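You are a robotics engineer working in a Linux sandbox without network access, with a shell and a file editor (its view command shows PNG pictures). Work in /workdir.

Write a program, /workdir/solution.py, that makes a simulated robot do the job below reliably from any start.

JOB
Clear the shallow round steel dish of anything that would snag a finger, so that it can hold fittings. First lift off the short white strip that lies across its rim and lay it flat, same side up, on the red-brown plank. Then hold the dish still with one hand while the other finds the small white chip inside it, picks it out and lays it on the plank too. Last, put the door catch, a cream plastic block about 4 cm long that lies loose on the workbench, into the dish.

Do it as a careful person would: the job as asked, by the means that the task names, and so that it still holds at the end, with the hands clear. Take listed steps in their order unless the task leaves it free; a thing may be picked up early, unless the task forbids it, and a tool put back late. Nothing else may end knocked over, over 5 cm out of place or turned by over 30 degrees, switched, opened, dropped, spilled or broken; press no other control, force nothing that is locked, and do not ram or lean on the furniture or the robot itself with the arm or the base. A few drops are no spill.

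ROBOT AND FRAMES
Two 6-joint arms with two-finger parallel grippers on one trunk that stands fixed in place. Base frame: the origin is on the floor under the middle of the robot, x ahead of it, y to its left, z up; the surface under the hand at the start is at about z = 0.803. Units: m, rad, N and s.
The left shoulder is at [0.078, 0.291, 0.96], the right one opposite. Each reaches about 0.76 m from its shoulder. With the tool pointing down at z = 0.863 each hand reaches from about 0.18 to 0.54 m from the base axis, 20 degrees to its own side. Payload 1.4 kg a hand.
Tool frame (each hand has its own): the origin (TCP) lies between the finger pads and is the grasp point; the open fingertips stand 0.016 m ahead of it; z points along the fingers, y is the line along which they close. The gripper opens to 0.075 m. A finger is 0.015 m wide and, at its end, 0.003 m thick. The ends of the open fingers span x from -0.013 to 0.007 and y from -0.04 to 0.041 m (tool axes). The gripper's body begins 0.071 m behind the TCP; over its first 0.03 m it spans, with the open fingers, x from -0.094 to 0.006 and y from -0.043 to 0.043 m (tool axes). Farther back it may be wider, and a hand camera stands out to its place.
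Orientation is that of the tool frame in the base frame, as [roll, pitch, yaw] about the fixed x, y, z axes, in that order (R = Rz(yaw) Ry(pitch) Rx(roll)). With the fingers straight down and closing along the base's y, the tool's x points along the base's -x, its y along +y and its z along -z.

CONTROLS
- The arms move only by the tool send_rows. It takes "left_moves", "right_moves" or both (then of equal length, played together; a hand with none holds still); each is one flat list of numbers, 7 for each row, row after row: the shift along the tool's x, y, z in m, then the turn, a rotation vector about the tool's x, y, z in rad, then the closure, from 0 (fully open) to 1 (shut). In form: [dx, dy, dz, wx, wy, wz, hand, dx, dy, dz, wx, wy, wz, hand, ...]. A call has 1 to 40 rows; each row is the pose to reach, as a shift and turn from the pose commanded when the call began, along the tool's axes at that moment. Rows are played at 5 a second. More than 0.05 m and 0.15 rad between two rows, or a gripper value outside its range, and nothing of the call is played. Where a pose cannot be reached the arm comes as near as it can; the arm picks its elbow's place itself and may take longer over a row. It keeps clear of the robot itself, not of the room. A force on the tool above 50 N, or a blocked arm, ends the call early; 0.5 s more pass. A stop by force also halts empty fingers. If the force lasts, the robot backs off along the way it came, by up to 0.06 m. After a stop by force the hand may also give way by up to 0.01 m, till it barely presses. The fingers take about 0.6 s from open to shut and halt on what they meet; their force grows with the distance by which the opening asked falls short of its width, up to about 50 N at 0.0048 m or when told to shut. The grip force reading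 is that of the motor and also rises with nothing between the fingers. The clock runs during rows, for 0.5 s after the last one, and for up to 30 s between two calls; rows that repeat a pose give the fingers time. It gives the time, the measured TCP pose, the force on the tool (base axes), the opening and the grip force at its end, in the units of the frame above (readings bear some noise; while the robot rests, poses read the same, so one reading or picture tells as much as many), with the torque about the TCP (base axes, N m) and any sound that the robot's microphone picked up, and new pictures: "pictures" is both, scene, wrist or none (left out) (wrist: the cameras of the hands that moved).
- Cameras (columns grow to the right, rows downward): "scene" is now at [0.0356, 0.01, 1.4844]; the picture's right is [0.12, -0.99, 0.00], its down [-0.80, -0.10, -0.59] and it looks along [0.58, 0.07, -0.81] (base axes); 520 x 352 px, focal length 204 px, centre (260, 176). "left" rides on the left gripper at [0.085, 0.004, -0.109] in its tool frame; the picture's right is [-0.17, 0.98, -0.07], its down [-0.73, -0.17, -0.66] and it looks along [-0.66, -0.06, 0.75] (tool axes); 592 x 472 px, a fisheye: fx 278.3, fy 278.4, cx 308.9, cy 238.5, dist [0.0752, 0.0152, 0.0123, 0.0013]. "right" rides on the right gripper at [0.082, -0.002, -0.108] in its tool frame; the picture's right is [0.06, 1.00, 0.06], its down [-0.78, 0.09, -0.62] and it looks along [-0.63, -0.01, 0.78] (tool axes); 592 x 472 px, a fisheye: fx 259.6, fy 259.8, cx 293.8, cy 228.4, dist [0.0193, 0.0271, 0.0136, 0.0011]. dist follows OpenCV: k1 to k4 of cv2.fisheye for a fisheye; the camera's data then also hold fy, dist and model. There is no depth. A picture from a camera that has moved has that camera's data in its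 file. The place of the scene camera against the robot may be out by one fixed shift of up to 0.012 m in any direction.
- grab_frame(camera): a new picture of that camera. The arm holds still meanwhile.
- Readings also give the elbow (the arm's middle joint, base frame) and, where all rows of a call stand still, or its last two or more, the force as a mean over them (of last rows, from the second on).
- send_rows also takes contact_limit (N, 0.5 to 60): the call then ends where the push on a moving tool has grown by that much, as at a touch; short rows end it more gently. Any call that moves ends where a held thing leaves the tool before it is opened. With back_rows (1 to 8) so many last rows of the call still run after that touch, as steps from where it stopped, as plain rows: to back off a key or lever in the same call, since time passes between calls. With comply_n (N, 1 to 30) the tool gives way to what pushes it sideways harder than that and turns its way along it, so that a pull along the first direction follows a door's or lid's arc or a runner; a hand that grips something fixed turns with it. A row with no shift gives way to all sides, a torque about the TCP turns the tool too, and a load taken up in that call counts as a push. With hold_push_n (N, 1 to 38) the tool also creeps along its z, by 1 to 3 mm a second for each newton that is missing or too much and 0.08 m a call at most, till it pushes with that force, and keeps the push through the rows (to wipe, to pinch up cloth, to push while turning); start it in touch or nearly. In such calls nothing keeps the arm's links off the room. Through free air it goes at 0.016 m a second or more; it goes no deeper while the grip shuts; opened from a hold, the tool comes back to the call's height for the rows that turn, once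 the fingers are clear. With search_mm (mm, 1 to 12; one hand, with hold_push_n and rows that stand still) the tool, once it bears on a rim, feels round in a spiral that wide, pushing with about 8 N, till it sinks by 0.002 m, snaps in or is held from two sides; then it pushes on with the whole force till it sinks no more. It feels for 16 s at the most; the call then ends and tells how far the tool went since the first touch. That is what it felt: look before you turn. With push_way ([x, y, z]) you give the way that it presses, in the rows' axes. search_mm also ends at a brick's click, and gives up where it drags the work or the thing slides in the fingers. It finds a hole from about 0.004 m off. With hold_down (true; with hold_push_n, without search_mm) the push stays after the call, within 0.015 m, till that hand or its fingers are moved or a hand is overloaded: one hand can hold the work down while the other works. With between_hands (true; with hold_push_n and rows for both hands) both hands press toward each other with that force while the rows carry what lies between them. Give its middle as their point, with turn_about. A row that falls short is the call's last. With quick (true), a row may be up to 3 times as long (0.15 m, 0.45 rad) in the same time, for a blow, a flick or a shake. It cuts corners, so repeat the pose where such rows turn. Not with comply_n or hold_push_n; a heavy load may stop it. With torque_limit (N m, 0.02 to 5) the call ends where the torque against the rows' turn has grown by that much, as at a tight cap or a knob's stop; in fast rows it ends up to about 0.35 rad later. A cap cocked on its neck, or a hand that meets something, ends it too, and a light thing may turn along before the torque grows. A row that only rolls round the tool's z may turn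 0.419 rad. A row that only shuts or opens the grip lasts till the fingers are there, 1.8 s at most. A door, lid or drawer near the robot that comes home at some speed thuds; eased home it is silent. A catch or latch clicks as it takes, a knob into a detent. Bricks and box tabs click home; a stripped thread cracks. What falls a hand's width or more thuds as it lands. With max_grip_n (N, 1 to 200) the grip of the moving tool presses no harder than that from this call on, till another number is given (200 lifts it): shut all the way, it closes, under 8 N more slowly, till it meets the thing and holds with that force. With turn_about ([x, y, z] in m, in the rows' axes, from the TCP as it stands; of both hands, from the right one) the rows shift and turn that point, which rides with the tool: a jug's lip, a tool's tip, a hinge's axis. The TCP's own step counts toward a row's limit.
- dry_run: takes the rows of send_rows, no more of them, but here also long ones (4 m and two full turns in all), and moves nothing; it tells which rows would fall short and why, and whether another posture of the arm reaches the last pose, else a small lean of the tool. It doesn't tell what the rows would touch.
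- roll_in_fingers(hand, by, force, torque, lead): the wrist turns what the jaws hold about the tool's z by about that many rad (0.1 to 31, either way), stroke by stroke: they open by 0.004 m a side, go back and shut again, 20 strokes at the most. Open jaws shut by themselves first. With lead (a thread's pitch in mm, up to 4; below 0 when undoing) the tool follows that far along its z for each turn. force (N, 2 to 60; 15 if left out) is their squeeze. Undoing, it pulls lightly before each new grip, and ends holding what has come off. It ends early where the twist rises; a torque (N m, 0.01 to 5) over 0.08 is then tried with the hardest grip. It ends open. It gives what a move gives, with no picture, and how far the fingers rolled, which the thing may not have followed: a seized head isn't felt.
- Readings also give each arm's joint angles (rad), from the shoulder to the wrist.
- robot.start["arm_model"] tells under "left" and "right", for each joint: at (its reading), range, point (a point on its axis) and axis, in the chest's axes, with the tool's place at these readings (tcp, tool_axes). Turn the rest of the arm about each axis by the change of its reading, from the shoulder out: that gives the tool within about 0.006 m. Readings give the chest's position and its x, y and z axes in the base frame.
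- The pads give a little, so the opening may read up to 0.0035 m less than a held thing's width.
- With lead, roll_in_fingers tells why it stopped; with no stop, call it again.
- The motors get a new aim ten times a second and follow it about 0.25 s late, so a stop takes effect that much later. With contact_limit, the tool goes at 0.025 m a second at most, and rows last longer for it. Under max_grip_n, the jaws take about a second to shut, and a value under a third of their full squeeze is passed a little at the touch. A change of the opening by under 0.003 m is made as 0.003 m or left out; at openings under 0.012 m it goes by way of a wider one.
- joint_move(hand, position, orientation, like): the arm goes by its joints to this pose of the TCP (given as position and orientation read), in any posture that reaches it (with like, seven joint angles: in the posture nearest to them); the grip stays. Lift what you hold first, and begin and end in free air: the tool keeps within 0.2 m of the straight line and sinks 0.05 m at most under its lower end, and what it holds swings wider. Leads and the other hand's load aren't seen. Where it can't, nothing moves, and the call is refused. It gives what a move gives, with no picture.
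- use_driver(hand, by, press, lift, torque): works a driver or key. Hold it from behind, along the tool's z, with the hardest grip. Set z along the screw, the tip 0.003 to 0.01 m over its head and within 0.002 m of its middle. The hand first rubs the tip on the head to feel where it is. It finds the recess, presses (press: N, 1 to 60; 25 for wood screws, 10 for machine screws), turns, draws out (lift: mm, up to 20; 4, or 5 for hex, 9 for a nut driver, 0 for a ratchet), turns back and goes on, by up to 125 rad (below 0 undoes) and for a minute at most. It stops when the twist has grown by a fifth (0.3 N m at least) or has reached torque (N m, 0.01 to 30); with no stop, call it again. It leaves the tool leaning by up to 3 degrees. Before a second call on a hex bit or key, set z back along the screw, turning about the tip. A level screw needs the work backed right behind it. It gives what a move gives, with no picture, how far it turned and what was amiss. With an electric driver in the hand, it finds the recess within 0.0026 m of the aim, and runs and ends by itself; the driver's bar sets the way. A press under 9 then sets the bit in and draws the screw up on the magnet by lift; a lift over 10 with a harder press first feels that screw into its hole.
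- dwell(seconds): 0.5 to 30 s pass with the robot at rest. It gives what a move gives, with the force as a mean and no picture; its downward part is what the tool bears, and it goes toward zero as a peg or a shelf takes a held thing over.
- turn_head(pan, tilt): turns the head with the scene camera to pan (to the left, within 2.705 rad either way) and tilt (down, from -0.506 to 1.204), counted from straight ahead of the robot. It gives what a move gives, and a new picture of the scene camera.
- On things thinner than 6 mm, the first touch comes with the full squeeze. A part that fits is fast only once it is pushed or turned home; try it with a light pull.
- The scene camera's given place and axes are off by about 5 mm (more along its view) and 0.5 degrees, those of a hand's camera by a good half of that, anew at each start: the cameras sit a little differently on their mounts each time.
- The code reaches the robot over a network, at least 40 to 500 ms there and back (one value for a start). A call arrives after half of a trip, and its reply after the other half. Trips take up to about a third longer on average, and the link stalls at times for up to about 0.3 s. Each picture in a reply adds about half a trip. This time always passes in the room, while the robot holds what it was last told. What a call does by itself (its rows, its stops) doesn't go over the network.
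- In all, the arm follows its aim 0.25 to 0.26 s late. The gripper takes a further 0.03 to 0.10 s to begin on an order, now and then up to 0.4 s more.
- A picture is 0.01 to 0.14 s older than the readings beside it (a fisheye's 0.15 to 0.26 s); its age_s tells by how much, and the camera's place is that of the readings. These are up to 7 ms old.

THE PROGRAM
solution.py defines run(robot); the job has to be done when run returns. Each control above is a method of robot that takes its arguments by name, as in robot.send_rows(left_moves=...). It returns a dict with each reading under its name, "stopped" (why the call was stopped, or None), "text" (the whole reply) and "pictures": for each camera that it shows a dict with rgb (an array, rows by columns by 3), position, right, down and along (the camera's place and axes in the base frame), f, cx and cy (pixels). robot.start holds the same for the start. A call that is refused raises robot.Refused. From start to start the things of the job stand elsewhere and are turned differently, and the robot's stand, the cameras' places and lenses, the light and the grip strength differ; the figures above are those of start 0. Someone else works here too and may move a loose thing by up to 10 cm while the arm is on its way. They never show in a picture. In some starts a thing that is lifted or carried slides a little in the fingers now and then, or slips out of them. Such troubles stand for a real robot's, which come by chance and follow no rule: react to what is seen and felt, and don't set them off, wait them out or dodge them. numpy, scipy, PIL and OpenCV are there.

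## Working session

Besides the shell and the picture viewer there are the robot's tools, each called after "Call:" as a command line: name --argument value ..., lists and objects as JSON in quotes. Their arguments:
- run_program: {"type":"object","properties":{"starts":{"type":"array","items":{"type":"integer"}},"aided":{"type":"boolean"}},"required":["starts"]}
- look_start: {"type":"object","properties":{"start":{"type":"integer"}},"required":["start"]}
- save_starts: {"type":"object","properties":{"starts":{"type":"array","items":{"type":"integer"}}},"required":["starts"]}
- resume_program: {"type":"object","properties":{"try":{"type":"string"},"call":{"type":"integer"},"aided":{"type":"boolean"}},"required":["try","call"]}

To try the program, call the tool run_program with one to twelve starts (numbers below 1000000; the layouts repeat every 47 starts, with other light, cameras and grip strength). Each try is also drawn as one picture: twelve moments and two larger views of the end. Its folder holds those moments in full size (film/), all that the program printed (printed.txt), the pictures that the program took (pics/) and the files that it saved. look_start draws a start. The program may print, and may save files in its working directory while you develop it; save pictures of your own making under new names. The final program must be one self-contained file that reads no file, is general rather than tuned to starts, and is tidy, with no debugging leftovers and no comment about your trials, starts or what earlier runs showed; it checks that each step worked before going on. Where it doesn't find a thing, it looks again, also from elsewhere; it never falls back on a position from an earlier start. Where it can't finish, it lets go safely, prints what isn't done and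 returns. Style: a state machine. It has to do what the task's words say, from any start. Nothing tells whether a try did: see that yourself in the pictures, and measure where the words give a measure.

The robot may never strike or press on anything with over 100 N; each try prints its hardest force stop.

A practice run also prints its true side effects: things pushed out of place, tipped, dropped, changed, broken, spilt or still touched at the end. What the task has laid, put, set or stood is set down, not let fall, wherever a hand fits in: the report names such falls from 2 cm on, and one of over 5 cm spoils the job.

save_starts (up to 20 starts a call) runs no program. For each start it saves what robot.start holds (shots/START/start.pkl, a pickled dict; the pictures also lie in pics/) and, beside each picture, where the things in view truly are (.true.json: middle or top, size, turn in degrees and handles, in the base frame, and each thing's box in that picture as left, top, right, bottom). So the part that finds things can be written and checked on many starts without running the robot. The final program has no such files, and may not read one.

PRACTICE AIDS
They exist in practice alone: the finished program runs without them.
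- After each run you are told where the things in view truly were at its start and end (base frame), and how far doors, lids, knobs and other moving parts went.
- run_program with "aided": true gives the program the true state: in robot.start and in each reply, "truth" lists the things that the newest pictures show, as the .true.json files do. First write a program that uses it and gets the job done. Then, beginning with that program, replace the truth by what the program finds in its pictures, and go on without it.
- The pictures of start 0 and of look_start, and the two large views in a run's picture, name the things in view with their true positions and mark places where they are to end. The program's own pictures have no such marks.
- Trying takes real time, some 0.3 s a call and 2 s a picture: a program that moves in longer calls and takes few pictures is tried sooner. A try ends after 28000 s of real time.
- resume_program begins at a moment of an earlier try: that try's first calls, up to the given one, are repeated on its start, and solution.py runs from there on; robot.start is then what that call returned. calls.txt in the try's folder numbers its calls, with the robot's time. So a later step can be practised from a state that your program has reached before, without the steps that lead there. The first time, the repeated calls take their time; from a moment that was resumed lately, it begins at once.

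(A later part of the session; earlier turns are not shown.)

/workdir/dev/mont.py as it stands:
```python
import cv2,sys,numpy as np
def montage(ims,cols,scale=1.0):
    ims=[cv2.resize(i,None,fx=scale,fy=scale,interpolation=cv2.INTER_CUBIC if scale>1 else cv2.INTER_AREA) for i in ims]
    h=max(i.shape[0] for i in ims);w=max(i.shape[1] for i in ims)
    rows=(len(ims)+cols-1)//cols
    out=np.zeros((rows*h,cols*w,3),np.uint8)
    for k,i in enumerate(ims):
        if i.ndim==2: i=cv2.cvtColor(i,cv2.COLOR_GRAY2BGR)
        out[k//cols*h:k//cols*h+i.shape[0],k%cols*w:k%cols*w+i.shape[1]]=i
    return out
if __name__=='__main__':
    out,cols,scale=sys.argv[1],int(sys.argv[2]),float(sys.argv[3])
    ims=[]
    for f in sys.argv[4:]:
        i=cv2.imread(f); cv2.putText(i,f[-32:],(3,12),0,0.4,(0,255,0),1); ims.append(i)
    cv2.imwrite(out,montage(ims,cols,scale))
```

Call:
run_program --starts '[7,14,20,22,18,19,21,23,24,25,26,27]' --aided true

```text
start 7: the program ran to its end; ended at 481 s after 210 calls; force stops 0; side effects: none; picture: runs/013_start7/film.png
truly, at the start (base frame, m): short trim strip middle [0.619, 0.057, 0.833], turned 93.0 degrees; hardwood plank middle [0.533, -0.237, 0.804], turned -142.0 degrees; steel parts dish middle [0.619, 0.057, 0.813], turned 93.0 degrees; plastic chip middle [0.62, 0.034, 0.801], turned 93.0 degrees; door catch middle [0.476, 0.211, 0.807], turned 113.0 degrees
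truly, at the end (base frame, m): short trim strip middle [0.542, -0.23, 0.815], turned 39.0 degrees; hardwood plank middle [0.533, -0.236, 0.804], turned -142.0 degrees; steel parts dish middle [0.62, 0.058, 0.813], turned 91.0 degrees; plastic chip middle [0.441, -0.314, 0.814], turned 100.0 degrees; door catch middle [0.613, 0.063, 0.811], turned 70.0 degrees
take: the strip is not in the fingers
carry: stopped in row 4 (right hand): the held thing left the tool; the commanded pose is now the measured one
Done: the strip and the chip lie on the plank, the door catch in the dish.

start 14: the program ran to its end; ended at 408 s after 152 calls; force stops 0; side effects: none; picture: runs/013_start14/film.png
truly, at the start (base frame, m): short trim strip middle [0.627, 0.058, 0.84], turned 95.0 degrees; hardwood plank middle [0.562, -0.204, 0.811], turned 34.0 degrees; steel parts dish middle [0.627, 0.058, 0.82], turned 95.0 degrees; plastic chip middle [0.629, 0.035, 0.807], turned 95.0 degrees; door catch middle [0.496, 0.171, 0.813], turned -65.0 degrees
truly, at the end (base frame, m): short trim strip middle [0.549, -0.215, 0.822], turned 33.0 degrees; hardwood plank middle [0.565, -0.203, 0.811], turned 33.0 degrees; steel parts dish middle [0.627, 0.058, 0.82], turned 94.0 degrees; plastic chip middle [0.667, -0.137, 0.821], turned 105.0 degrees; door catch middle [0.616, 0.065, 0.817], turned -111.0 degrees
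take: the dish is no longer where it was
Done: the strip and the chip lie on the plank, the door catch in the dish.

start 20: the program ran to its end; ended at 443 s after 160 calls; force stops 0; side effects: none; picture: runs/013_start20/film.png
truly, at the start (base frame, m): short trim strip middle [0.633, 0.036, 0.843], turned 93.0 degrees; hardwood plank middle [0.554, -0.221, 0.813], turned 147.0 degrees; steel parts dish middle [0.633, 0.036, 0.822], turned 93.0 degrees; door catch middle [0.515, 0.175, 0.815], turned 157.0 degrees; screw tub middle [0.624, -0.6, 0.846], turned 70.0 degrees
truly, at the end (base frame, m): short trim strip middle [0.535, -0.211, 0.825], turned -33.0 degrees; hardwood plank middle [0.554, -0.221, 0.813], turned 147.0 degrees; steel parts dish middle [0.63, 0.036, 0.822], turned 91.0 degrees; plastic chip middle [0.66, -0.294, 0.823], turned 87.0 degrees; door catch middle [0.626, 0.041, 0.819], turned -120.0 degrees
Done: the strip and the chip lie on the plank, the door catch in the dish.

start 22: the program ran to its end; ended at 498 s after 209 calls; force stops 0; side effects: none; picture: runs/013_start22/film.png
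truly, at the start (base frame, m): short trim strip middle [0.636, 0.02, 0.829], turned 84.0 degrees; hardwood plank middle [0.529, -0.194, 0.8], turned -11.0 degrees; steel parts dish middle [0.636, 0.02, 0.809], turned 84.0 degrees; plastic chip middle [0.634, -0.003, 0.796], turned 84.0 degrees; door catch middle [0.5, 0.224, 0.802], turned -17.0 degrees
truly, at the end (base frame, m): short trim strip middle [0.503, -0.191, 0.811], turned -9.0 degrees; hardwood plank middle [0.532, -0.193, 0.8], turned -12.0 degrees; steel parts dish middle [0.639, 0.023, 0.809], turned 87.0 degrees; plastic chip middle [0.635, -0.003, 0.796], turned 86.0 degrees; door catch middle [0.5, 0.224, 0.802], turned -17.0 degrees; screw tub middle [0.527, -0.587, 0.834], turned 67.0 degrees
take: the chip is not in the fingers
take: the chip is not in the fingers
take: there is no way to grasp the chip
take: there is no way to grasp the chip
take: there is no way to grasp the chip
take: there is no way to grasp the chip
take: there is no way to grasp the chip
take: there is no way to grasp the chip
take: there is no way to grasp the chip
take: there is no way to grasp the chip
Not done: lay the chip on the plank while the dish is held; put the door catch into the dish

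start 18: the program ran to its end; ended at 441 s after 162 calls; force stops 0; side effects: none; picture: runs/013_start18/film.png
truly, at the start (base frame, m): short trim strip middle [0.473, 0.06, 0.843], turned 86.0 degrees; hardwood plank middle [0.476, -0.245, 0.814], turned 90.0 degrees; steel parts dish middle [0.473, 0.06, 0.822], turned 86.0 degrees; plastic chip middle [0.472, 0.036, 0.81], turned 86.0 degrees; door catch middle [0.526, 0.288, 0.815], turned -45.0 degrees
truly, at the end (base frame, m): short trim strip middle [0.476, -0.237, 0.826], turned 89.0 degrees; hardwood plank middle [0.474, -0.244, 0.814], turned 90.0 degrees; steel parts dish middle [0.477, 0.06, 0.822], turned 90.0 degrees; door catch middle [0.477, 0.058, 0.819], turned -90.0 degrees; screw tub middle [0.447, -0.529, 0.847], turned 66.0 degrees; yellow duster middle [0.357, -0.763, 0.805], its own corners [[0.492, -0.899, 0.805], [0.494, -0.639, 0.805], [0.231, -0.633, 0.805], [0.229, -0.893, 0.805]], 100% lying open
truly, parts that move: blower trigger slides from 0 (shut) to 7 (open) mm: -0 at the start, -0 to -0 on the way, -0 at the end; charge gauge key slides from 0 (shut) to 2 (open) mm: -0 at the start, -0 to -0 on the way, -0 at the end
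take: the door catch is no longer where it was
Done: the strip and the chip lie on the plank, the door catch in the dish.

start 19: the program ran to its end; ended at 407 s after 160 calls; force stops 0; side effects: none; picture: runs/013_start19/film.png
truly, at the start (base frame, m): short trim strip middle [0.45, 0.0, 0.832], turned 89.0 degrees; hardwood plank middle [0.364, -0.299, 0.803], turned 162.0 degrees; steel parts dish middle [0.45, 0.0, 0.812], turned 89.0 degrees; plastic chip middle [0.449, -0.024, 0.799], turned 89.0 degrees; door catch middle [0.307, 0.177, 0.804], turned -152.0 degrees
truly, at the end (base frame, m): short trim strip middle [0.359, -0.302, 0.815], turned -17.0 degrees; hardwood plank middle [0.367, -0.299, 0.803], turned 163.0 degrees; steel parts dish middle [0.452, -0.001, 0.812], turned 90.0 degrees; plastic chip middle [0.228, -0.262, 0.814], turned 42.0 degrees; door catch middle [0.452, -0.001, 0.808], turned -140.0 degrees; screw tub middle [0.394, -0.639, 0.836], turned 65.0 degrees; yellow duster middle [0.37, -0.827, 0.795], its own corners [[0.51, -0.957, 0.795], [0.501, -0.697, 0.795], [0.238, -0.703, 0.795], [0.247, -0.963, 0.795]], 100% lying open
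truly, parts that move: hinge arm turns from 0 (shut) to 100 (open) degrees: -0 at the start, -0 to -0 on the way, -0 at the end
take: the door catch is no longer where it was
Done: the strip and the chip lie on the plank, the door catch in the dish.

start 21: the program ran to its end; ended at 389 s after 155 calls; force stops 0; side effects: none; picture: runs/013_start21/film.png
truly, at the start (base frame, m): short trim strip middle [0.456, -0.016, 0.84], turned 93.0 degrees; hardwood plank middle [0.382, -0.241, 0.811], turned 29.0 degrees; steel parts dish middle [0.456, -0.016, 0.82], turned 93.0 degrees; plastic chip middle [0.457, -0.039, 0.807], turned 93.0 degrees; door catch middle [0.403, 0.219, 0.813], turned 146.0 degrees
truly, at the end (base frame, m): short trim strip middle [0.379, -0.24, 0.822], turned 29.0 degrees; hardwood plank middle [0.382, -0.239, 0.811], turned 30.0 degrees; steel parts dish middle [0.456, -0.015, 0.82], turned 93.0 degrees; plastic chip middle [0.493, -0.176, 0.821], turned 59.0 degrees; door catch middle [0.452, -0.015, 0.816], turned 100.0 degrees; screw tub middle [0.472, -0.598, 0.845], turned 141.0 degrees; blower trigger middle [0.524, 0.668, 0.961], slid to -0.0 (shut 0.0, open 0.007); cordless blower middle [0.52, 0.675, 0.901], turned 30.0 degrees; battery release button middle [0.587, 0.559, 0.962], slid to -0.0 (shut 0.0, open 0.004); large battery pack middle [0.591, 0.552, 0.905], turned 30.0 degrees
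truly, parts that move: battery release button slides from 0 (shut) to 4 (open) mm: -0 at the start, -0 to -0 on the way, -0 at the end; blower trigger slides from 0 (shut) to 7 (open) mm: -0 at the start, -0 to -0 on the way, -0 at the end; charge gauge key slides from 0 (shut) to 2 (open) mm: -0 at the start, -0 to -0 on the way, -0 at the end
Done: the strip and the chip lie on the plank, the door catch in the dish.

start 23: the program ran to its end; ended at 363 s after 151 calls; force stops 0; side effects: none; picture: runs/013_start23/film.png
truly, at the start (base frame, m): short trim strip middle [0.498, 0.001, 0.845], turned 91.0 degrees; hardwood plank middle [0.474, -0.281, 0.815], turned -76.0 degrees; steel parts dish middle [0.498, 0.001, 0.824], turned 91.0 degrees; plastic chip middle [0.499, -0.023, 0.811], turned 91.0 degrees; door catch middle [0.503, 0.293, 0.817], turned -125.0 degrees
truly, at the end (base frame, m): short trim strip middle [0.472, -0.269, 0.827], turned 104.0 degrees; hardwood plank middle [0.474, -0.281, 0.815], turned -76.0 degrees; steel parts dish middle [0.498, 0.001, 0.824], turned 90.0 degrees; plastic chip middle [0.441, -0.145, 0.825], turned 89.0 degrees; door catch middle [0.496, -0.001, 0.821], turned -130.0 degrees; screw tub middle [0.54, -0.612, 0.848], turned 92.0 degrees
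truly, parts that move: blower trigger slides from 0 (shut) to 7 (open) mm: -0 at the start, -0 to -0 on the way, -0 at the end; battery release button slides from 0 (shut) to 4 (open) mm: -0 at the start, -0 to -0 on the way, -0 at the end
Done: the strip and the chip lie on the plank, the door catch in the dish.

start 24: the program ran to its end; ended at 469 s after 177 calls; force stops 0; side effects: none; picture: runs/013_start24/film.png
truly, at the start (base frame, m): short trim strip middle [0.45, -0.068, 0.845], turned 88.0 degrees; hardwood plank middle [0.417, -0.353, 0.816], turned -120.0 degrees; steel parts dish middle [0.45, -0.068, 0.825], turned 88.0 degrees; plastic chip middle [0.449, -0.092, 0.812], turned 88.0 degrees; door catch middle [0.369, 0.172, 0.818], turned 127.0 degrees; bottle cap middle [0.694, 0.292, 0.951], turned -155.0 degrees; refill bottle middle [0.694, 0.292, 0.881], turned -155.0 degrees; blower trigger middle [0.647, 0.569, 0.966], slid to -0.0 (shut 0.0, open 0.007)
truly, at the end (base frame, m): short trim strip middle [0.422, -0.343, 0.827], turned 61.0 degrees; hardwood plank middle [0.418, -0.351, 0.816], turned -120.0 degrees; steel parts dish middle [0.453, -0.068, 0.825], turned 90.0 degrees; plastic chip middle [0.491, -0.232, 0.826], turned 30.0 degrees; door catch middle [0.443, -0.059, 0.822], turned 60.0 degrees; screw tub middle [0.375, -0.715, 0.85], turned 84.0 degrees
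truly, parts that move: blower trigger slides from 0 (shut) to 7 (open) mm: -0 at the start, -0 to -0 on the way, -0 at the end
take: the door catch is no longer where it was
Done: the strip and the chip lie on the plank, the door catch in the dish.

start 25: the program ran to its end; ended at 395 s after 158 calls; force stops 0; side effects: none; picture: runs/013_start25/film.png
truly, at the start (base frame, m): short trim strip middle [0.571, 0.041, 0.838], turned 96.0 degrees; hardwood plank middle [0.532, -0.163, 0.81], turned -21.0 degrees; steel parts dish middle [0.571, 0.041, 0.818], turned 96.0 degrees; plastic chip middle [0.573, 0.018, 0.806], turned 96.0 degrees; door catch middle [0.401, 0.237, 0.812], turned 119.0 degrees
truly, at the end (base frame, m): short trim strip middle [0.534, -0.169, 0.822], turned -21.0 degrees; hardwood plank middle [0.534, -0.162, 0.81], turned -21.0 degrees; steel parts dish middle [0.568, 0.041, 0.818], turned 93.0 degrees; plastic chip middle [0.415, -0.12, 0.821], turned 115.0 degrees; door catch middle [0.562, 0.044, 0.816], turned 70.0 degrees; screw tub middle [0.571, -0.57, 0.843], turned 46.0 degrees
Done: the strip and the chip lie on the plank, the door catch in the dish.

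start 26: the program ran to its end; ended at 355 s after 152 calls; force stops 0; side effects: none; picture: runs/013_start26/film.png
truly, at the start (base frame, m): short trim strip middle [0.493, 0.064, 0.839], turned 96.0 degrees; hardwood plank middle [0.455, -0.146, 0.81], turned 143.0 degrees; steel parts dish middle [0.493, 0.064, 0.819], turned 96.0 degrees; door catch middle [0.393, 0.238, 0.813], turned 101.0 degrees; bottle cap middle [0.633, 0.45, 0.945], turned -101.0 degrees
truly, at the end (base frame, m): short trim strip middle [0.455, -0.147, 0.822], turned -37.0 degrees; hardwood plank middle [0.457, -0.144, 0.81], turned 143.0 degrees; steel parts dish middle [0.494, 0.064, 0.819], turned 96.0 degrees; plastic chip middle [0.344, -0.061, 0.82], turned 83.0 degrees; door catch middle [0.491, 0.065, 0.817], turned 80.0 degrees; screw tub middle [0.519, -0.57, 0.844], turned 140.0 degrees
Done: the strip and the chip lie on the plank, the door catch in the dish.

start 27: the program ran to its end; ended at 365 s after 148 calls; force stops 0; side effects: none; picture: runs/013_start27/film.png
truly, at the start (base frame, m): short trim strip middle [0.456, -0.028, 0.833], turned 85.0 degrees; hardwood plank middle [0.411, -0.346, 0.804], turned 60.0 degrees; steel parts dish middle [0.456, -0.028, 0.813], turned 85.0 degrees; plastic chip middle [0.454, -0.051, 0.8], turned 85.0 degrees; door catch middle [0.376, 0.216, 0.805], turned -179.0 degrees
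truly, at the end (base frame, m): short trim strip middle [0.415, -0.339, 0.815], turned 60.0 degrees; hardwood plank middle [0.413, -0.348, 0.804], turned 61.0 degrees; steel parts dish middle [0.461, -0.028, 0.813], turned 88.0 degrees; plastic chip middle [0.484, -0.224, 0.813], turned -15.0 degrees; door catch middle [0.456, -0.027, 0.809], turned -150.0 degrees; screw tub middle [0.388, -0.643, 0.838], turned 122.0 degrees; yellow duster middle [0.319, -0.848, 0.796], its own corners [[0.45, -0.987, 0.796], [0.459, -0.727, 0.796], [0.197, -0.714, 0.796], [0.187, -0.974, 0.796]], 100% lying open
truly, parts that move: blower trigger slides from 0 (shut) to 7 (open) mm: -0 at the start, -0 to -0 on the way, -0 at the end
Done: the strip and the chip lie on the plank, the door catch in the dish.
```

```bash
cd /workdir && python dev/sum.py 013; cat dev/show.sh; grep -n "TROUBLE" runs/013*/dev.txt
```

```text
013_start7 take-strip[9 -1 0] t0 w0.0 take-strip[9 0 2] t2 w19.0 take-strip[12 -2 1] t1 w19.4 fall10 hold[-2 2 0] t0 take-chip[2 0 0] t1 w17.3 fall0 take-catch[1 -1 0] t0 w19.6 fall1 LOW plank:0.49/0.50/0.80 dish:0.37/0.89/0.85 catch:0.44/0.68/1.00
013_start14 take-strip[4 2 0] t0 w19.7 fall14 hold[-1 -1 0] t1 take-chip[0 0 0] t1 w take-chip[0 0 -1] t1 w16.0 fall0 take-catch[-1 0 0] t0 w18.7 fall1 LOW strip:0.24/0.34/1.00 dish:0.24/0.93/0.85 dish:0.25/0.98/0.88
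013_start18 take-strip[-1 0 0] t0 w19.5 fall6 hold[4 0 1] t1 take-chip[1 1 0] t0 w16.2 fall0 take-catch[-44 58  0] t0 w take-catch[1 0 0] t0 w18.7 fall1 LOW catch:0.02/0.02/1.00 catch:0.31/0.43/1.00
013_start19 take-strip[-2 0 0] t0 w19.4 fall5 hold[0 -1 0] t1 take-chip[0 0 -1] t0 w17.8 fall0 take-catch[50 19 0] t0 w take-catch[2 0 0] t0 w19.1 fall0 LOW dish:0.43/0.44/0.75 catch:0.03/0.10/1.00
013_start20 take-strip[8 1 6] t0 w20.7 fall8 hold[-3 -1 1] t1 take-chip[3 1 -1] t0 w18.3 fall0 take-catch[2 -1 1] t0 w19.9 fall1 LOW plank:0.00/0.00/0.00 plank:0.00/0.00/0.00
013_start21 take-strip[0 0 0] t0 w18.9 fall8 hold[0 1 0] t0 take-chip[0 1 0] t0 w18.5 fall0 take-catch[1 0 0] t0 w19.1 fall0 LOW catch:0.30/0.46/1.00
013_start22 take-strip[4 1 0] t0 w20.0 fall9 hold[2 1 1] t2 take-chip[0 1 -1] t1 w0.4 take-chip[-1 -3 -1] t1 w0.0 take-chip[0 0 0] t1 w take-chip[0 0 0] t1 w take-chip[0 0 0] t1 w take-chip[0 0 0] t1 w take-chip[0 0 0] t1 w take-chip[0 0 0] t1 w take-chip[0 0 0] t1 w take-chip[0 0 0] t1 w LOW
013_start23 take-strip[1 0 0] t0 w19.5 fall5 hold[-1 0 0] t1 take-chip[1 0 0] t0 w16.1 fall0 take-catch[0 0 0] t0 w21.1 fall0 LOW
013_start24 take-strip[-1 -1 1] t0 w19.2 fall4 hold[2 0 0] t0 take-chip[0 1 -1] t0 w16.8 fall0 take-catch[-76 52  0] t0 w take-catch[0 0 0] t0 w18.8 fall0 LOW catch:0.01/0.01/1.00 catch:0.46/0.40/1.00
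013_start25 take-strip[-2 -1 1] t0 w19.5 fall7 hold[-2 0 1] t1 take-chip[-1 0 -1] t0 w17.7 fall0 take-catch[0 0 0] t0 w19.0 fall0 LOW
013_start26 take-strip[1 0 3] t0 w19.3 fall11 hold[1 0 0] t0 take-chip[0 1 0] t0 w18.4 fall0 take-catch[0 0 0] t0 w20.2 fall1 LOW catch:0.37/0.56/1.00
013_start27 take-strip[0 0 0] t0 w18.9 fall7 hold[2 0 1] t2 take-chip[1 1 -1] t1 w15.8 fall1 take-catch[0 0 0] t0 w18.7 fall0 LOW catch:0.27/0.30/1.00
#!/bin/sh
# show.sh run from-regex [lines]
sed -n "/$2/,\$p" /workdir/runs/$1/dev.txt | grep -v " pic \|cand" | sed 's/  */ /g; s/\[ /[/g; s/ \]/]/g; s/ t [0-9]*$//; s/ cpu.*//' | cut -c1-170 | head -${3:-60}
runs/013_start14/dev.txt:137:!! TROUBLE take Trouble('the dish is no longer where it was')
runs/013_start18/dev.txt:203:!! TROUBLE take Trouble('the door catch is no longer where it was')
runs/013_start19/dev.txt:200:!! TROUBLE take Trouble('the door catch is no longer where it was')
runs/013_start22/dev.txt:156:!! TROUBLE take Trouble('the chip is not in the fingers')
runs/013_start22/dev.txt:196:!! TROUBLE take Trouble('the chip is not in the fingers')
runs/013_start22/dev.txt:221:!! TROUBLE take Trouble('there is no way to grasp the chip')
runs/013_start22/dev.txt:239:!! TROUBLE take Trouble('there is no way to grasp the chip')
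runs/013_start22/dev.txt:257:!! TROUBLE take Trouble('there is no way to grasp the chip')
runs/013_start22/dev.txt:276:!! TROUBLE take Trouble('there is no way to grasp the chip')
runs/013_start22/dev.txt:294:!! TROUBLE take Trouble('there is no way to grasp the chip')
runs/013_start22/dev.txt:312:!! TROUBLE take Trouble('there is no way to grasp the chip')
runs/013_start22/dev.txt:331:!! TROUBLE take Trouble('there is no way to grasp the chip')
runs/013_start22/dev.txt:349:!! TROUBLE take Trouble('there is no way to grasp the chip')
runs/013_start24/dev.txt:210:!! TROUBLE take Trouble('the door catch is no longer where it was')
runs/013_start7/dev.txt:69:!! TROUBLE take Trouble('the strip is not in the fingers')
runs/013_start7/dev.txt:101:!! TROUBLE carry Trouble('stopped in row 4 (right hand): the held thing left the tool; the commanded pose is now the measured one')
```

```bash
cd /workdir && awk '/== hold_dish/{f=1} f' runs/013_start22/dev.txt | cut -c1-220 | head -150
```

```text
== hold_dish chip call 67 cpu 10
   #68 move r to [ 330. -290.] h 183.6 ang [-0. 15.  0.] err [ 0.4  0.5 -0.6] [ 0.   0.1 -0.2] F [2.5, 0.4, 0.7] w 75.1 t 179
   #69 move l to [330. 290.] h 183.6 ang [-0. 15.  0.] err [-0.9  1.  -1.6] [-0.   0.5  0.4] F [-1.6, 0.9, -0.8] w 75.1 t 183
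   #70 move l to [607.9  98.2] h 134.1 ang [ 74.5  -0.  -30. ] err [0.6 0.9 0.3] [-0.2  0.1  0.1] F [-2.5, 1.6, -0.9] w 75.1 t 188
   #71 pic left ties 152 bench 788.1 play [-0.05, -0.01, -0.0, -0.0, -0.01, 0.01]
      cand [71] dish 1.00 [646.  21.] -0 f0 | 0.12 [614. -14.] 0 f0 | 0.12 [614. -14.] 0 f0
   #72 move l to [603.4  64.6] h 122.5 ang [ 74.6  20.  -30. ] err [ 0.1  0.8 -1.6] [-0.1  0.2  0. ] F [-5.3, 3.9, -2.0] w 75.1 t 192
   #73 pic left ties 168 bench 788.2 play [-0.03, -0.01, -0.0, -0.02, 0.03, -0.03]
      cand [73] dish 0.95 [646.  20.] -0 f0 | 0.95 [646.  20.] -0 f0 | 0.95 [646.  20.] -0 f0
   FOUND dish xy [645.6  20.5] yaw -0.0 size [128.9 128.9  35.7] foot 0.0 slope 0.00  ERR [ 8.6 -0.5] yaw 8.0
   #74 move l to [594.6  76.8] h 80.1 ang [ 39.   5. -30.] err [-0.5  0.  -0.9] [0.1 0.3 0.3] F [-4.0, 0.0, 0.6] w 29.2 t 196
   #75 pic left ties 139 bench 788.4 play [-0.01, -0.01, -0.0, -0.09, -0.02, 0.0]
      still dish True before 1.00 0.90 after 1.00 0.88 shift [-1.9  1.2]
   #76 move l to [594.6  76.8] h 41.6 ang [ 39.   5. -30.] err [-0.2  0.3 -1. ] [0.1 0.2 0. ] F [0.0, -0.8, 1.8] w 29.2 t 200
   #76 settle l to [594.6  76.8] h 41.6 ang [ 39.   5. -30.] err [-0.2  0.3 -1. ] [0.1 0.2 0. ] F [0.0, -0.8, 1.8] w 29.2 t 200
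   #78 settle l to [603.   69.5] h 22.6 ang [ 39.   5. -30.] err [-0.2  0.3 -0.4] [-0.  -0.2 -0.1] F [-4.5, 2.4, 1.1] w 29.2 t 205
   #79 grip l [0.0135] w 12.9 gf 0.1 F [-1.7, 1.0, 1.3] at [604.3  69.3 826.6]
   #80 grip l [0.0085] w 8.1 gf 0.0 F [-3.2, 1.6, 1.4] at [604.9  68.7 825.9]
      TRUTH dish [0.636, 0.021, 0.809] 83.0 tilt 0 [0.791, 0.826] 
   #81 grip l [0.005] w 5.9 gf 0.1 F [-3.8, 1.0, 0.4] at [604.4  69.2 823.4]
      TRUTH dish [0.639, 0.022, 0.81] 86.0 tilt 2 [0.789, 0.831] 
      TRUTH chip [0.635, -0.001, 0.799] 91.0 tilt 2 [0.797, 0.801] 
   #82 grip l [0.0015] w 3.3 gf 14.6 F [-4.6, 2.5, 0.3] at [604.8  68.8 824.1]
== locate chip call 82 cpu 11
   #83 move r to [556.8  -1.6] h 135.2 ang [128.5  10.  -30. ] err [-0.3 -1.  -2.6] [-0.3  0.4 -0.2] F [-5.6, -3.2, -0.6] w 75.1 t 218
   #84 pic right ties 177 bench 788.5 play [0.02, -0.03, -0.0, 0.04, -0.01, 0.08]
      cand [84] dish 0.81 [648.  22.] -0 f0 | 0.03 [595. -18.] 0 f0 | 0.03 [595. -18.] 0 f0
   #85 move r to [605.1 -37.7] h 114.1 ang [128.5  10.  -30. ] err [-1.3 -1.3 -4. ] [-0.3  0.3  0. ] F [-4.4, -2.0, -0.9] w 75.1 t 221
   #86 pic right ties 144 bench 788.5 play [0.05, -0.04, -0.0, 0.05, -0.04, -0.05]
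      cand [86] dish 0.58 [649.  23.] 0 f0 | 0.58 [649.  23.] 0 f0 | 0.58 [649.  23.] 0 f0
   FOUND dish xy [648.5  22.5] yaw 0.0 size [127.4 127.4  35.3] foot 0.0 slope 0.00  ERR [9.5 0.5] yaw 4.0
      cand [84] chip 0.96 [646.   1.] 2 f4 | 0.52 [657. -13.] 13 f4 | 0.39 [624.  -7.] 11 f4
   #87 move r to [600.7 -58. ] h 85.9 ang [127.  10. -30.] err [-0.5 -0.  -3. ] [0.  0.4 0.1] F [6.2, 3.0, 0.8] w 75.1 t 225
   #88 pic right ties 123 bench 788.6 play [0.07, -0.03, -0.0, -0.02, -0.03, -0.01]
      cand [88] chip 0.43 [658. -10.] 42 f4 | 0.43 [646.   2.] 7 f4 | 0.28 [635.   9.] 39 f4
   #89 move r to [597.5   3.1] h 102.6 ang [ 67.  40. -15.] err [-0.4 -1.  -1.9] [-0.1  0.2 -0.1] F [6.3, 2.9, 0.2] w 75.1 t 230
   #90 pic right ties 95 bench 788.6 play [0.05, -0.01, 0.0, 0.04, -0.04, -0.05]
      cand [90] chip 0.60 [647.   2.] 0 f4 | 0.27 [659. -10.] 44 f4 | 0.25 [634.   7.] -26 f4
   FOUND chip xy [645.9   1.6] yaw 0.8 size [17.9 18.   3. ] foot 4.0 slope 0.00  ERR [10.9  2.6] yaw -0.2
== take chip call 90 cpu 13
   #91 move r to [ 654.8 -140.9] h 100.6 ang [ 52.7  39.8 -14.9] err [ 0.7 -1.1  1.2] [-0.4  0.  -0.3] F [-4.7, -0.1, -2.2] w 28.1 t 235
   #92 move r to [ 697.7 -154.2] h 59.9 ang [-3.6 45.   0. ] err [-4.8 -0.9 -3.9] [0.  0.3 0.2] F [-5.7, -2.0, 0.6] w 28.1 t 239
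   #93 move r to [641.9  -0.1] h 59.9 ang [10.8 45.   0. ] err [-3.2 -2.9  0. ] [ 0.  -0.  -0.3] F [3.9, 1.4, -0.4] w 28.1 t 242
   #94 pic right ties 29 bench 788.6 play [-0.03, 0.06, 0.01, 0.06, -0.04, 0.02]
      still dish True before 0.80 0.79 after 0.55 0.75 shift [1.1 3.9]
   #95 move r to [641.9  -0.1] h 16.9 ang [10.8 45.   0. ] err [-1.3 -0.7 -2.6] [-0.2  0.4  0.1] F [-0.8, 0.2, 1.6] w 28.1 t 246
      TRUTH chip [0.635, -0.001, 0.798] 91.0 tilt 2 [0.796, 0.8] 
   #102 settle r to [641.9  -0.1] h 16.9 ang [10.8 45.   0. ] err [-0.2 -0.7 -0.2] [-0.2  0.1  0.1] F [-2.9, -2.5, -1.2] w 28.1 t 259
      TRUTH chip [0.635, 0.0, 0.798] 91.0 tilt 2 [0.796, 0.8] 
      TRUTH dish [0.639, 0.022, 0.81] 86.0 tilt 1 [0.79, 0.829] 
      TRUTH chip [0.635, 0.0, 0.798] 91.0 tilt 1 [0.796, 0.799] 
   #107 touch r to [641.9  -0.1] h 4.0 ang [10.8 45.   0. ] err [8.9 4.3 2.2] [ 1.2 -2.4  0. ] F [3.6, 2.7, 2.6] w 28.1 t 268
      TRUTH dish [0.639, 0.023, 0.81] 86.0 tilt 1 [0.79, 0.829] 
   #108 grip r [0.0, 25.0] w 0.4 gf 0.0 F [-7.6, -4.9, 2.2] at [649.8   3.6 811.3]
!! TROUBLE take Trouble('the chip is not in the fingers')
== recover chip call 108 cpu 13
      TRUTH chip [0.636, 0.0, 0.798] 91.0 tilt 1 [0.796, 0.8] 
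   #109 move r to [649.8   3.6] h 59.9 ang [10.7 47.2  0.6] err [-3.7 -2.  -4.6] [-0.2  0.3 -0.1] F [-0.2, 0.1, -2.1] w 0.4 t 274
== locate chip call 109 cpu 13
      TRUTH dish [0.639, 0.023, 0.81] 86.0 tilt 2 [0.79, 0.829] 
      TRUTH chip [0.636, 0.0, 0.798] 91.0 tilt 2 [0.796, 0.8] 
   #110 move r to [646.1   1.6] h 59.9 ang [10.6 46.9  0.5] err [0.1 0.1 6.4] [ 0.1 -0.3 -0. ] F [-2.3, -2.3, -1.4] w 0.4 t 277
   #111 move r to [ 702.2 -153.5] h 66.3 ang [-3.7 47.2  0.5] err [-1.  -0.9  1.3] [-0.4  0.2 -0.1] F [-3.6, -1.0, -1.5] w 74.7 t 280
   #112 move r to [ 657.4 -166.8] h 153.1 ang [-45.8  30.   30. ] err [-0.2  0.5 -2.8] [0.1 0.4 0. ] F [8.0, 2.3, 1.0] w 74.7 t 284
   #113 move r to [605.9 -22.2] h 153.1 ang [-31.5  30.   30. ] err [0.3 0.  4.5] [ 0.3 -0.4  0. ] F [-4.0, -2.7, -1.7] w 74.7 t 288
   #114 pic right ties 112 bench 788.6 play [-0.01, -0.06, -0.0, -0.01, 0.06, 0.03]
      cand [114] dish 1.00 [649.  22.] 0 f0 | 0.06 [607.  -8.] -0 f0 | 0.06 [607.  -8.] -0 f0
      TRUTH dish [0.639, 0.023, 0.81] 86.0 tilt 1 [0.79, 0.829] 
      TRUTH chip [0.636, 0.0, 0.798] 91.0 tilt 1 [0.796, 0.8] 
   #115 move r to [640.5 -66.8] h 106.2 ang [-51.5   0.   45. ] err [-0.  -0.7 -1. ] [-0.1  0.2 -0.2] F [-1.3, -0.1, 0.6] w 74.7 t 292
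   #116 pic right ties 96 bench 788.5 play [-0.01, -0.08, -0.01, -0.01, -0.01, -0.04]
      cand [116] dish 0.96 [650.  22.] -0 f0 | 0.96 [650.  22.] 0 f0 | 0.96 [650.  22.] 0 f0
   FOUND dish xy [649.8  22.3] yaw 0.0 size [127.4 127.4  35.3] foot 0.0 slope 0.00  ERR [10.8 -0.7] yaw 4.0
   #117 move r to [636.2 -68.3] h 88.3 ang [-73.1  -0.   30. ] err [-0.8  0.3 -2.1] [-0.1  0.3  0.2] F [-8.4, -1.8, -0.5] w 74.7 t 296
   #118 pic right ties 156 bench 788.5 play [-0.09, 0.07, 0.0, -0.17, -0.07, -0.07]
      cand [118] chip 1.00 [646.   1.] 2 f4 | 0.20 [620. -20.] 55 f4 | 0.15 [694. -32.] -6 f4
   #119 move r to [601.4 -13.4] h 102.5 ang [-73.  -0.  30.] err [ 2.2  0.4 -1.9] [-0.1 -0.  -0.1] F [7.5, 3.4, 0.8] w 74.7 t 300
   #120 pic right ties 136 bench 788.5 play [0.01, -0.05, -0.0, 0.06, 0.0, 0.0]
      cand [120] chip 1.00 [647.   1.] 2 f4 | 0.12 [647.  12.] 88 f4 | 0.04 [636.  12.] 60 f4
   FOUND chip xy [646.3   0.8] yaw 1.7 size [18. 18.  3.] foot 4.0 slope 0.00  ERR [10.3  0.8] yaw 0.7
== take chip call 120 cpu 15
   #121 move r to [ 657.3 -157.2] h 100.9 ang [-87.4   0.2  30. ] err [0.2 0.1 1.5] [-0.3  0.  -0.3] F [-0.5, -0.4, -0.1] w 24.1 t 304
   #122 move r to [ 695.4 -153.8] h 59.9 ang [-7.6 45.   0. ] err [-4.2 -1.  -2.4] [0.3 0.  0. ] F [-6.4, -1.5, -1.0] w 24.1 t 310
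   #123 move r to [639.6  -0.2] h 59.9 ang [ 6.7 45.   0. ] err [-3.5 -3.5  5.3] [-0.1 -0.4  0.1] F [0.2, 0.3, 0.3] w 24.1 t 313
   #124 pic right ties 67 bench 788.5 play [-0.03, 0.05, 0.0, 0.05, -0.05, 0.03]
      still dish True before 0.84 0.81 after 0.73 0.77 shift [-1.8  3.3]
   #125 move r to [639.6  -0.2] h 16.9 ang [ 6.7 45.   0. ] err [-1.5  0.5 -0.8] [-0.2  0.3  0.2] F [-2.1, -1.7, 1.8] w 24.1 t 316
   #126 settle r to [639.6  -0.2] h 16.9 ang [ 6.7 45.   0. ] err [-0.5  0.5  0.4] [ 0.   0.  -0.1] F [-3.7, -2.7, -0.4] w 24.1 t 318
      TRUTH dish [0.639, 0.023, 0.809] 86.0 tilt 1 [0.79, 0.829] 
      TRUTH dish [0.639, 0.023, 0.81] 86.0 tilt 1 [0.79, 0.829] 
      TRUTH dish [0.639, 0.023, 0.809] 86.0 tilt 1 [0.79, 0.829] 
   #131 touch r to [639.6  -0.2] h 4.0 ang [ 6.7 45.   0. ] err [6.7 1.5 1.6] [ 1.  -1.8 -0. ] F [1.8, 1.5, 2.5] w 24.1 t 327
      TRUTH chip [0.635, -0.003, 0.797] 85.0 tilt 1 [0.796, 0.799] 
   #132 grip r [0.0, 25.0] w 0.0 gf 0.1 F [-0.7, -0.2, 2.2] at [649.1   1.2 811.2]
!! TROUBLE take Trouble('the chip is not in the fingers')
== recover chip call 132 cpu 15
      TRUTH dish [0.64, 0.023, 0.809] 86.0 tilt 1 [0.79, 0.829] 
      TRUTH chip [0.635, -0.003, 0.798] 86.0 tilt 1 [0.796, 0.799] 
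   #133 move r to [649.1   1.2] h 59.9 ang [ 6.3 47.6  0.7] err [-2.3 -0.8 -0.6] [ 0.1 -0.   0.1] F [3.5, 2.3, -1.3] w 0.0 t 333
== locate chip call 133 cpu 15
      TRUTH dish [0.64, 0.023, 0.81] 86.0 tilt 1 [0.79, 0.829] 
   #134 move r to [ 702.5 -154.9] h 59.3 ang [-7.9 47.6  0.8] err [-1.5 -0.9  2.3] [-0.4 -0.1 -0. ] F [2.7, 2.1, 0.0] w 74.7 t 337
      TRUTH dish [0.64, 0.023, 0.809] 86.0 tilt 1 [0.79, 0.829] 
   #135 move r to [ 658.6 -167.1] h 153.0 ang [-45.9  30.   30. ] err [ 0.8  0.7 -3.1] [0.  0.2 0.1] F [2.3, 1.5, -0.5] w 74.7 t 341
   #136 move r to [607.2 -22.3] h 153.0 ang [-31.6  30.   30. ] err [-0.1  1.8  1.8] [ 0.5 -0.  -0. ] F [-2.1, -0.7, -1.5] w 74.7 t 344
   #137 pic right ties 147 bench 788.6 play [-0.01, -0.05, -0.0, 0.02, 0.05, 0.0]
      cand [137] dish 1.00 [649.  23.] 0 f0 | 0.06 [613. -12.] 0 f0 | 0.06 [613. -12.] 0 f0
   #138 move r to [640.2 -66.3] h 106.2 ang [-51.5   0.   45. ] err [ 0.1 -0.7 -1.1] [-0.3  0.4 -0.1] F [-0.4, 0.9, 2.1] w 74.7 t 348
   #139 pic right ties 162 bench 788.5 play [-0.01, -0.05, -0.0, -0.01, -0.02, -0.03]
      cand [139] dish 0.97 [650.  23.] -0 f0 | 0.97 [650.  23.] -0 f0 | 0.97 [650.  23.] -0 f0
   FOUND dish xy [649.5  22.7] yaw -0.0 size [127.7 127.7  35.4] foot 0.0 slope 0.00  ERR [ 9.5 -0.3] yaw 4.0
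   #140 move r to [622.8 -72.2] h 114.2 ang [-73.3   0.   30. ] err [-0.4 -0.  -4.1] [-0.1  0.3  0.3] F [-6.7, -2.1, -0.8] w 74.7 t 352
   #141 pic right ties 209 bench 788.5 play [-0.0, -0.07, -0.0, 0.08, -0.05, -0.04]
      cand [141] chip 1.00 [646.  -2.] -4 f4 | 0.28 [621. -20.] 57 f4 | 0.15 [693. -31.] -6 f4
   #142 move r to [601.1 -15.8] h 102.4 ang [-73.2  -0.   30. ] err [ 0.3 -1.2  4.6] [ 0.4  0.  -0. ] F [-1.0, -0.4, -0.2] w 74.7 t 356
   #143 pic right ties 236 bench 788.6 play [0.0, -0.06, -0.0, 0.03, 0.03, -0.01]
      cand [143] chip 1.00 [646.  -2.] -3 f4 | 0.15 [647.   7.] 87 f4 | 0.17 [635. -10.] 68 f4
   FOUND chip xy [646.   -1.8] yaw -3.5 size [17.9 18.   3. ] foot 4.0 slope 0.00  ERR [11.   1.2] yaw 0.5
== take chip call 143 cpu 17
!! TROUBLE take Trouble('there is no way to grasp the chip')
== recover chip call 143 cpu 17
== locate chip call 143 cpu 17
   #144 move r to [640.7 -66.4] h 106.1 ang [-51.5   0.   45. ] err [ 1.5  0.6 -2. ] [-0.1  0.3 -0. ] F [-5.9, -1.8, -0.5] w 74.7 t 360
   #145 pic right ties 174 bench 788.4 play [0.0, -0.05, 0.0, 0.05, -0.02, 0.02]
      cand [145] dish 0.97 [650.  23.] 0 f0 | 0.05 [609. -13.] 0 f0 | 0.05 [609. -13.] 0 f0
   #146 move r to [580.1  -1.2] h 117.5 ang [-71.5  -0.   45. ] err [ 0.4  0.2 -1.7] [ 0.1  0.1 -0. ] F [2.7, 1.4, -0.4] w 74.7 t 364
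   #147 pic right ties 169 bench 788.3 play [-0.01, -0.01, 0.0, 0.04, 0.04, -0.02]
      cand [147] dish 0.74 [650.  22.] -0 f0 | 0.74 [650.  22.] 0 f0 | 0.74 [650.  22.] 0 f0
   FOUND dish xy [650.   22.6] yaw 0.0 size [127.3 127.3  35.2] foot 0.0 slope 0.00  ERR [10.  -0.4] yaw 4.0
   #148 move r to [627.4 -74.6] h 88.3 ang [-73.2   0.   30. ] err [-0.1 -0.1 -1.5] [-0.2  0.2 -0. ] F [-6.8, -2.0, -0.5] w 74.7 t 367
   #149 pic right ties 224 bench 788.2 play [0.02, -0.06, 0.0, 0.09, 0.01, 0.07]
      cand [149] chip 1.00 [646.  -2.] -4 f4 | 0.19 [621. -20.] 58 f4 | 0.26 [624.  -3.] 46 f4
   #150 move r to [601.4 -15.8] h 102.4 ang [-73.2   0.   30. ] err [ 0.3  0.1 -2.6] [-0.1  0.4 -0.1] F [0.7, -0.1, -2.0] w 74.7 t 371
   #151 pic right ties 241 bench 788.2 play [0.03, -0.03, -0.0, 0.07, 0.09, -0.06]
      cand [151] chip 1.00 [646.  -2.] -3 f4 | 0.14 [647.   8.] 83 f4 | 0.17 [637. -11.] 71 f4
   FOUND chip xy [646.1  -1.7] yaw -3.8 size [17.9 18.1  3. ] foot 4.0 slope 0.00  ERR [11.1  1.3] yaw 0.2
== take chip call 151 cpu 19
!! TROUBLE take Trouble('there is no way to grasp the chip')
== recover chip call 151 cpu 19
== locate chip call 151 cpu 19
   #152 move r to [641.2 -66.5] h 105.9 ang [-51.5  -0.   45. ] err [ 1.2 -0.1 -1.1] [-0.1  0.2 -0.2] F [-6.1, -0.8, -0.3] w 74.7 t 375
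   #153 pic right ties 172 bench 788.1 play [0.0, -0.08, -0.0, 0.01, -0.01, 0.01]
      cand [153] dish 0.97 [650.  23.] -0 f0 | 0.05 [609. -13.] 0 f0 | 0.05 [609. -13.] 0 f0
   #154 move r to [580.1  -1.2] h 117.4 ang [-71.5  -0.   45. ] err [ 0.5  0.3 -1.7] [-0.1  0.1 -0. ] F [4.2, 2.4, -1.0] w 74.7 t 379
   #155 pic right ties 180 bench 788.3 play [-0.02, 0.02, -0.0, -0.01, -0.02, -0.06]
      cand [155] dish 0.74 [650.  23.] 0 f0 | 0.74 [650.  23.] 0 f0 | 0.74 [650.  23.] 0 f0
   FOUND dish xy [650.   22.6] yaw -0.0 size [127.2 127.2  35.2] foot 0.0 slope 0.00  ERR [10.  -0.4] yaw 4.0
   #156 move r to [627.5 -74.6] h 88.3 ang [-73.2   0.   30. ] err [-0.5  0.7 -2. ] [-0.3 -0.   0.1] F [-4.4, -1.9, 0.2] w 74.7 t 383
   #157 pic right ties 259 bench 788.2 play [0.01, -0.03, 0.0, 0.04, -0.0, 0.02]
      cand [157] chip 1.00 [646.  -2.] -4 f4 | 0.20 [622. -20.] 57 f4 | 0.26 [624.  -2.] 47 f4
```

```bash
cd /workdir && cat dev/lib.py; cat dev/t30.py; python dev/t30.py 013_start22:94:chip 013_start22:124:chip 013_start22:120:chip 013_start22:114:dish
```

```text
import os;os.environ['OMP_NUM_THREADS']=os.environ['OPENBLAS_NUM_THREADS']='1'
import glob,pickle,sys,time,json
sys.path.insert(0,'/workdir/dev')
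for _f in sorted(glob.glob('/workdir/parts/*.py')): exec(compile(open(_f).read(),_f,'exec'))
from mont import montage
np.set_printoptions(precision=2,suppress=True,linewidth=180)
def mkview(cal,name,pic,r):
    v=View(name,pic)
    if name!='scene':
        K=cal.arms[name];v.joints=K.read(r,name);v.torque=K.gravity_torque(v.joints);v.opening=r[name+'_grip_width']
    cal.place(v)
    for h in HANDS:
        K=cal.arms[h];q=K.read(r,h);p,R=K.pose(q+cal.joint_error(h,K.gravity_torque(q)))
        for part in hand_parts(r[h+'_grip_width']): v.hide(part@R.T+p,8 if h==name else 3)
    return v
def truth_of(s):
    T={}
    for c in ['scene','left','right']:
        for t in json.load(open(f'/workdir/shots/{s}/pics/000_{c}.true.json'))['things']: T[t['name'].split()[-1]]=t
    return T
def things_from_truth(T):
    z=T['dish']['foot_top_z'][0];out={}
    for key,proto in (('dish',DISH),('plank',PLANK),('strip',STRIP),('chip',CHIP),('catch',CATCH)):
        if key not in T: continue
        t=T[key];size=np.array(t['size']);yaw=t['yaw']*DEG
        if size[1]>size[0]*1.2: size=size[[1,0,2]];yaw+=np.pi/2
        if key=='dish': size[:2]=size[1]
        th=proto.at(t['centre'],yaw,t['foot_top_z'][0]-z);th.size=size;out[proto.name]=th
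    if 'chip' in out and out['dish'].margin(out['chip'].xy)>0: out['chip'].inside=out['dish']
    return z,out
def load_run(name):
    D=pickle.load(open(f'/workdir/runs/{name}/dev.pkl','rb'));V={}
    files=sorted(glob.glob(f'/workdir/runs/{name}/pics/*.png'),key=lambda f:int(os.path.basename(f).split('_')[0]))[-len(D['views']):]
    for d,f in zip(D['views'],files):
        assert d['name'] in f
        v=View.__new__(View);vars(v).update(d)
        v.rgb=cv2.imread(f)[...,::-1].copy()
        v.logs=np.log(cv2.GaussianBlur(v.rgb.astype(np.float32),(0,0),0.6)+10)
        v.free=np.unpackbits(d['free'])[:v.rgb.shape[0]*v.rgb.shape[1]].reshape(v.rgb.shape[:2]);V[v.number]=v
    D['V']=V;D['z']=D['values'][0];F=[]
    for e in D['events']:
        if e[0]=='found':
            t=copy.copy({k.name:k for k in (DISH,PLANK,STRIP,CHIP,CATCH)}[e[2]['name']]);t.xy,t.yaw,t.size,t.foot=[e[2][k] for k in ('xy','yaw','size','foot')];F.append((e[1],t))
    D['F']=F
    return D
def crop(v,t,z,size=300,draw=True,span=None):
    mid=at_height(t.xy,z+t.top);c=v.project(mid);h=(span or max(t.size[0]*.9,.03))/(np.linalg.norm(mid-v.position)/v.focal[0]);k=size/2/h
    M=np.array([[k,0,size/2-k*c[0]],[0,k,size/2-k*c[1]]]);im=cv2.warpAffine(v.rgb,M,(size,size),flags=cv2.INTER_CUBIC)[...,::-1].copy()
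    if draw:
        for p in v.project(t.outline(v.position-z*UP)[0]+z*UP): cv2.circle(im,np.round((p-c)*k+size/2).astype(int).tolist(),1,(0,255,0),-1)
    cv2.putText(im,str(v.number),(3,14),0,.5,(0,255,255),1)
    return im
def sheet(ims,cols,out):
    ims=ims+[np.zeros_like(ims[0])]*(-len(ims)%cols)
    cv2.imwrite(out,np.vstack([np.hstack(ims[i:i+cols]) for i in range(0,len(ims),cols)]))
# full pictures with the outline of a thing, coloured by edge strength: t30.py run:call:thing ...
exec(open('/workdir/dev/lib.py').read())
ims=[];R={}
for a in sys.argv[1:]:
    run,n,name=a.split(':');n=int(n)
    D=R.setdefault(run,None) or load_run(run);R[run]=D;z=D['z'];v=D['V'][n]
    im=v.rgb[...,::-1].copy()
    if name:
        ts=[t for k,t in D['F'] if t.name.endswith(name) and k<=n] or [t for k,t in D['F'] if t.name.endswith(name)][:1];t=ts[-1]
        _,s,seen,_=edge_steps(t,v,z,0.6*t.slack)
        for p,st,se in zip(v.project(t.outline()[0]+z*UP),s,seen):
            cv2.circle(im,np.round(p).astype(int).tolist(),2,(0,int(255*st),int(255*(1-st))) if se else (255,0,0),-1)
    cv2.putText(im,a,(3,14),0,.5,(0,255,255),1)
    o=np.zeros((472,592,3),np.uint8);o[:im.shape[0],:im.shape[1]]=im;ims.append(o)
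sheet(ims,min(3,len(ims)) if len(ims)!=4 else 2,'/workdir/view/c.png')
```

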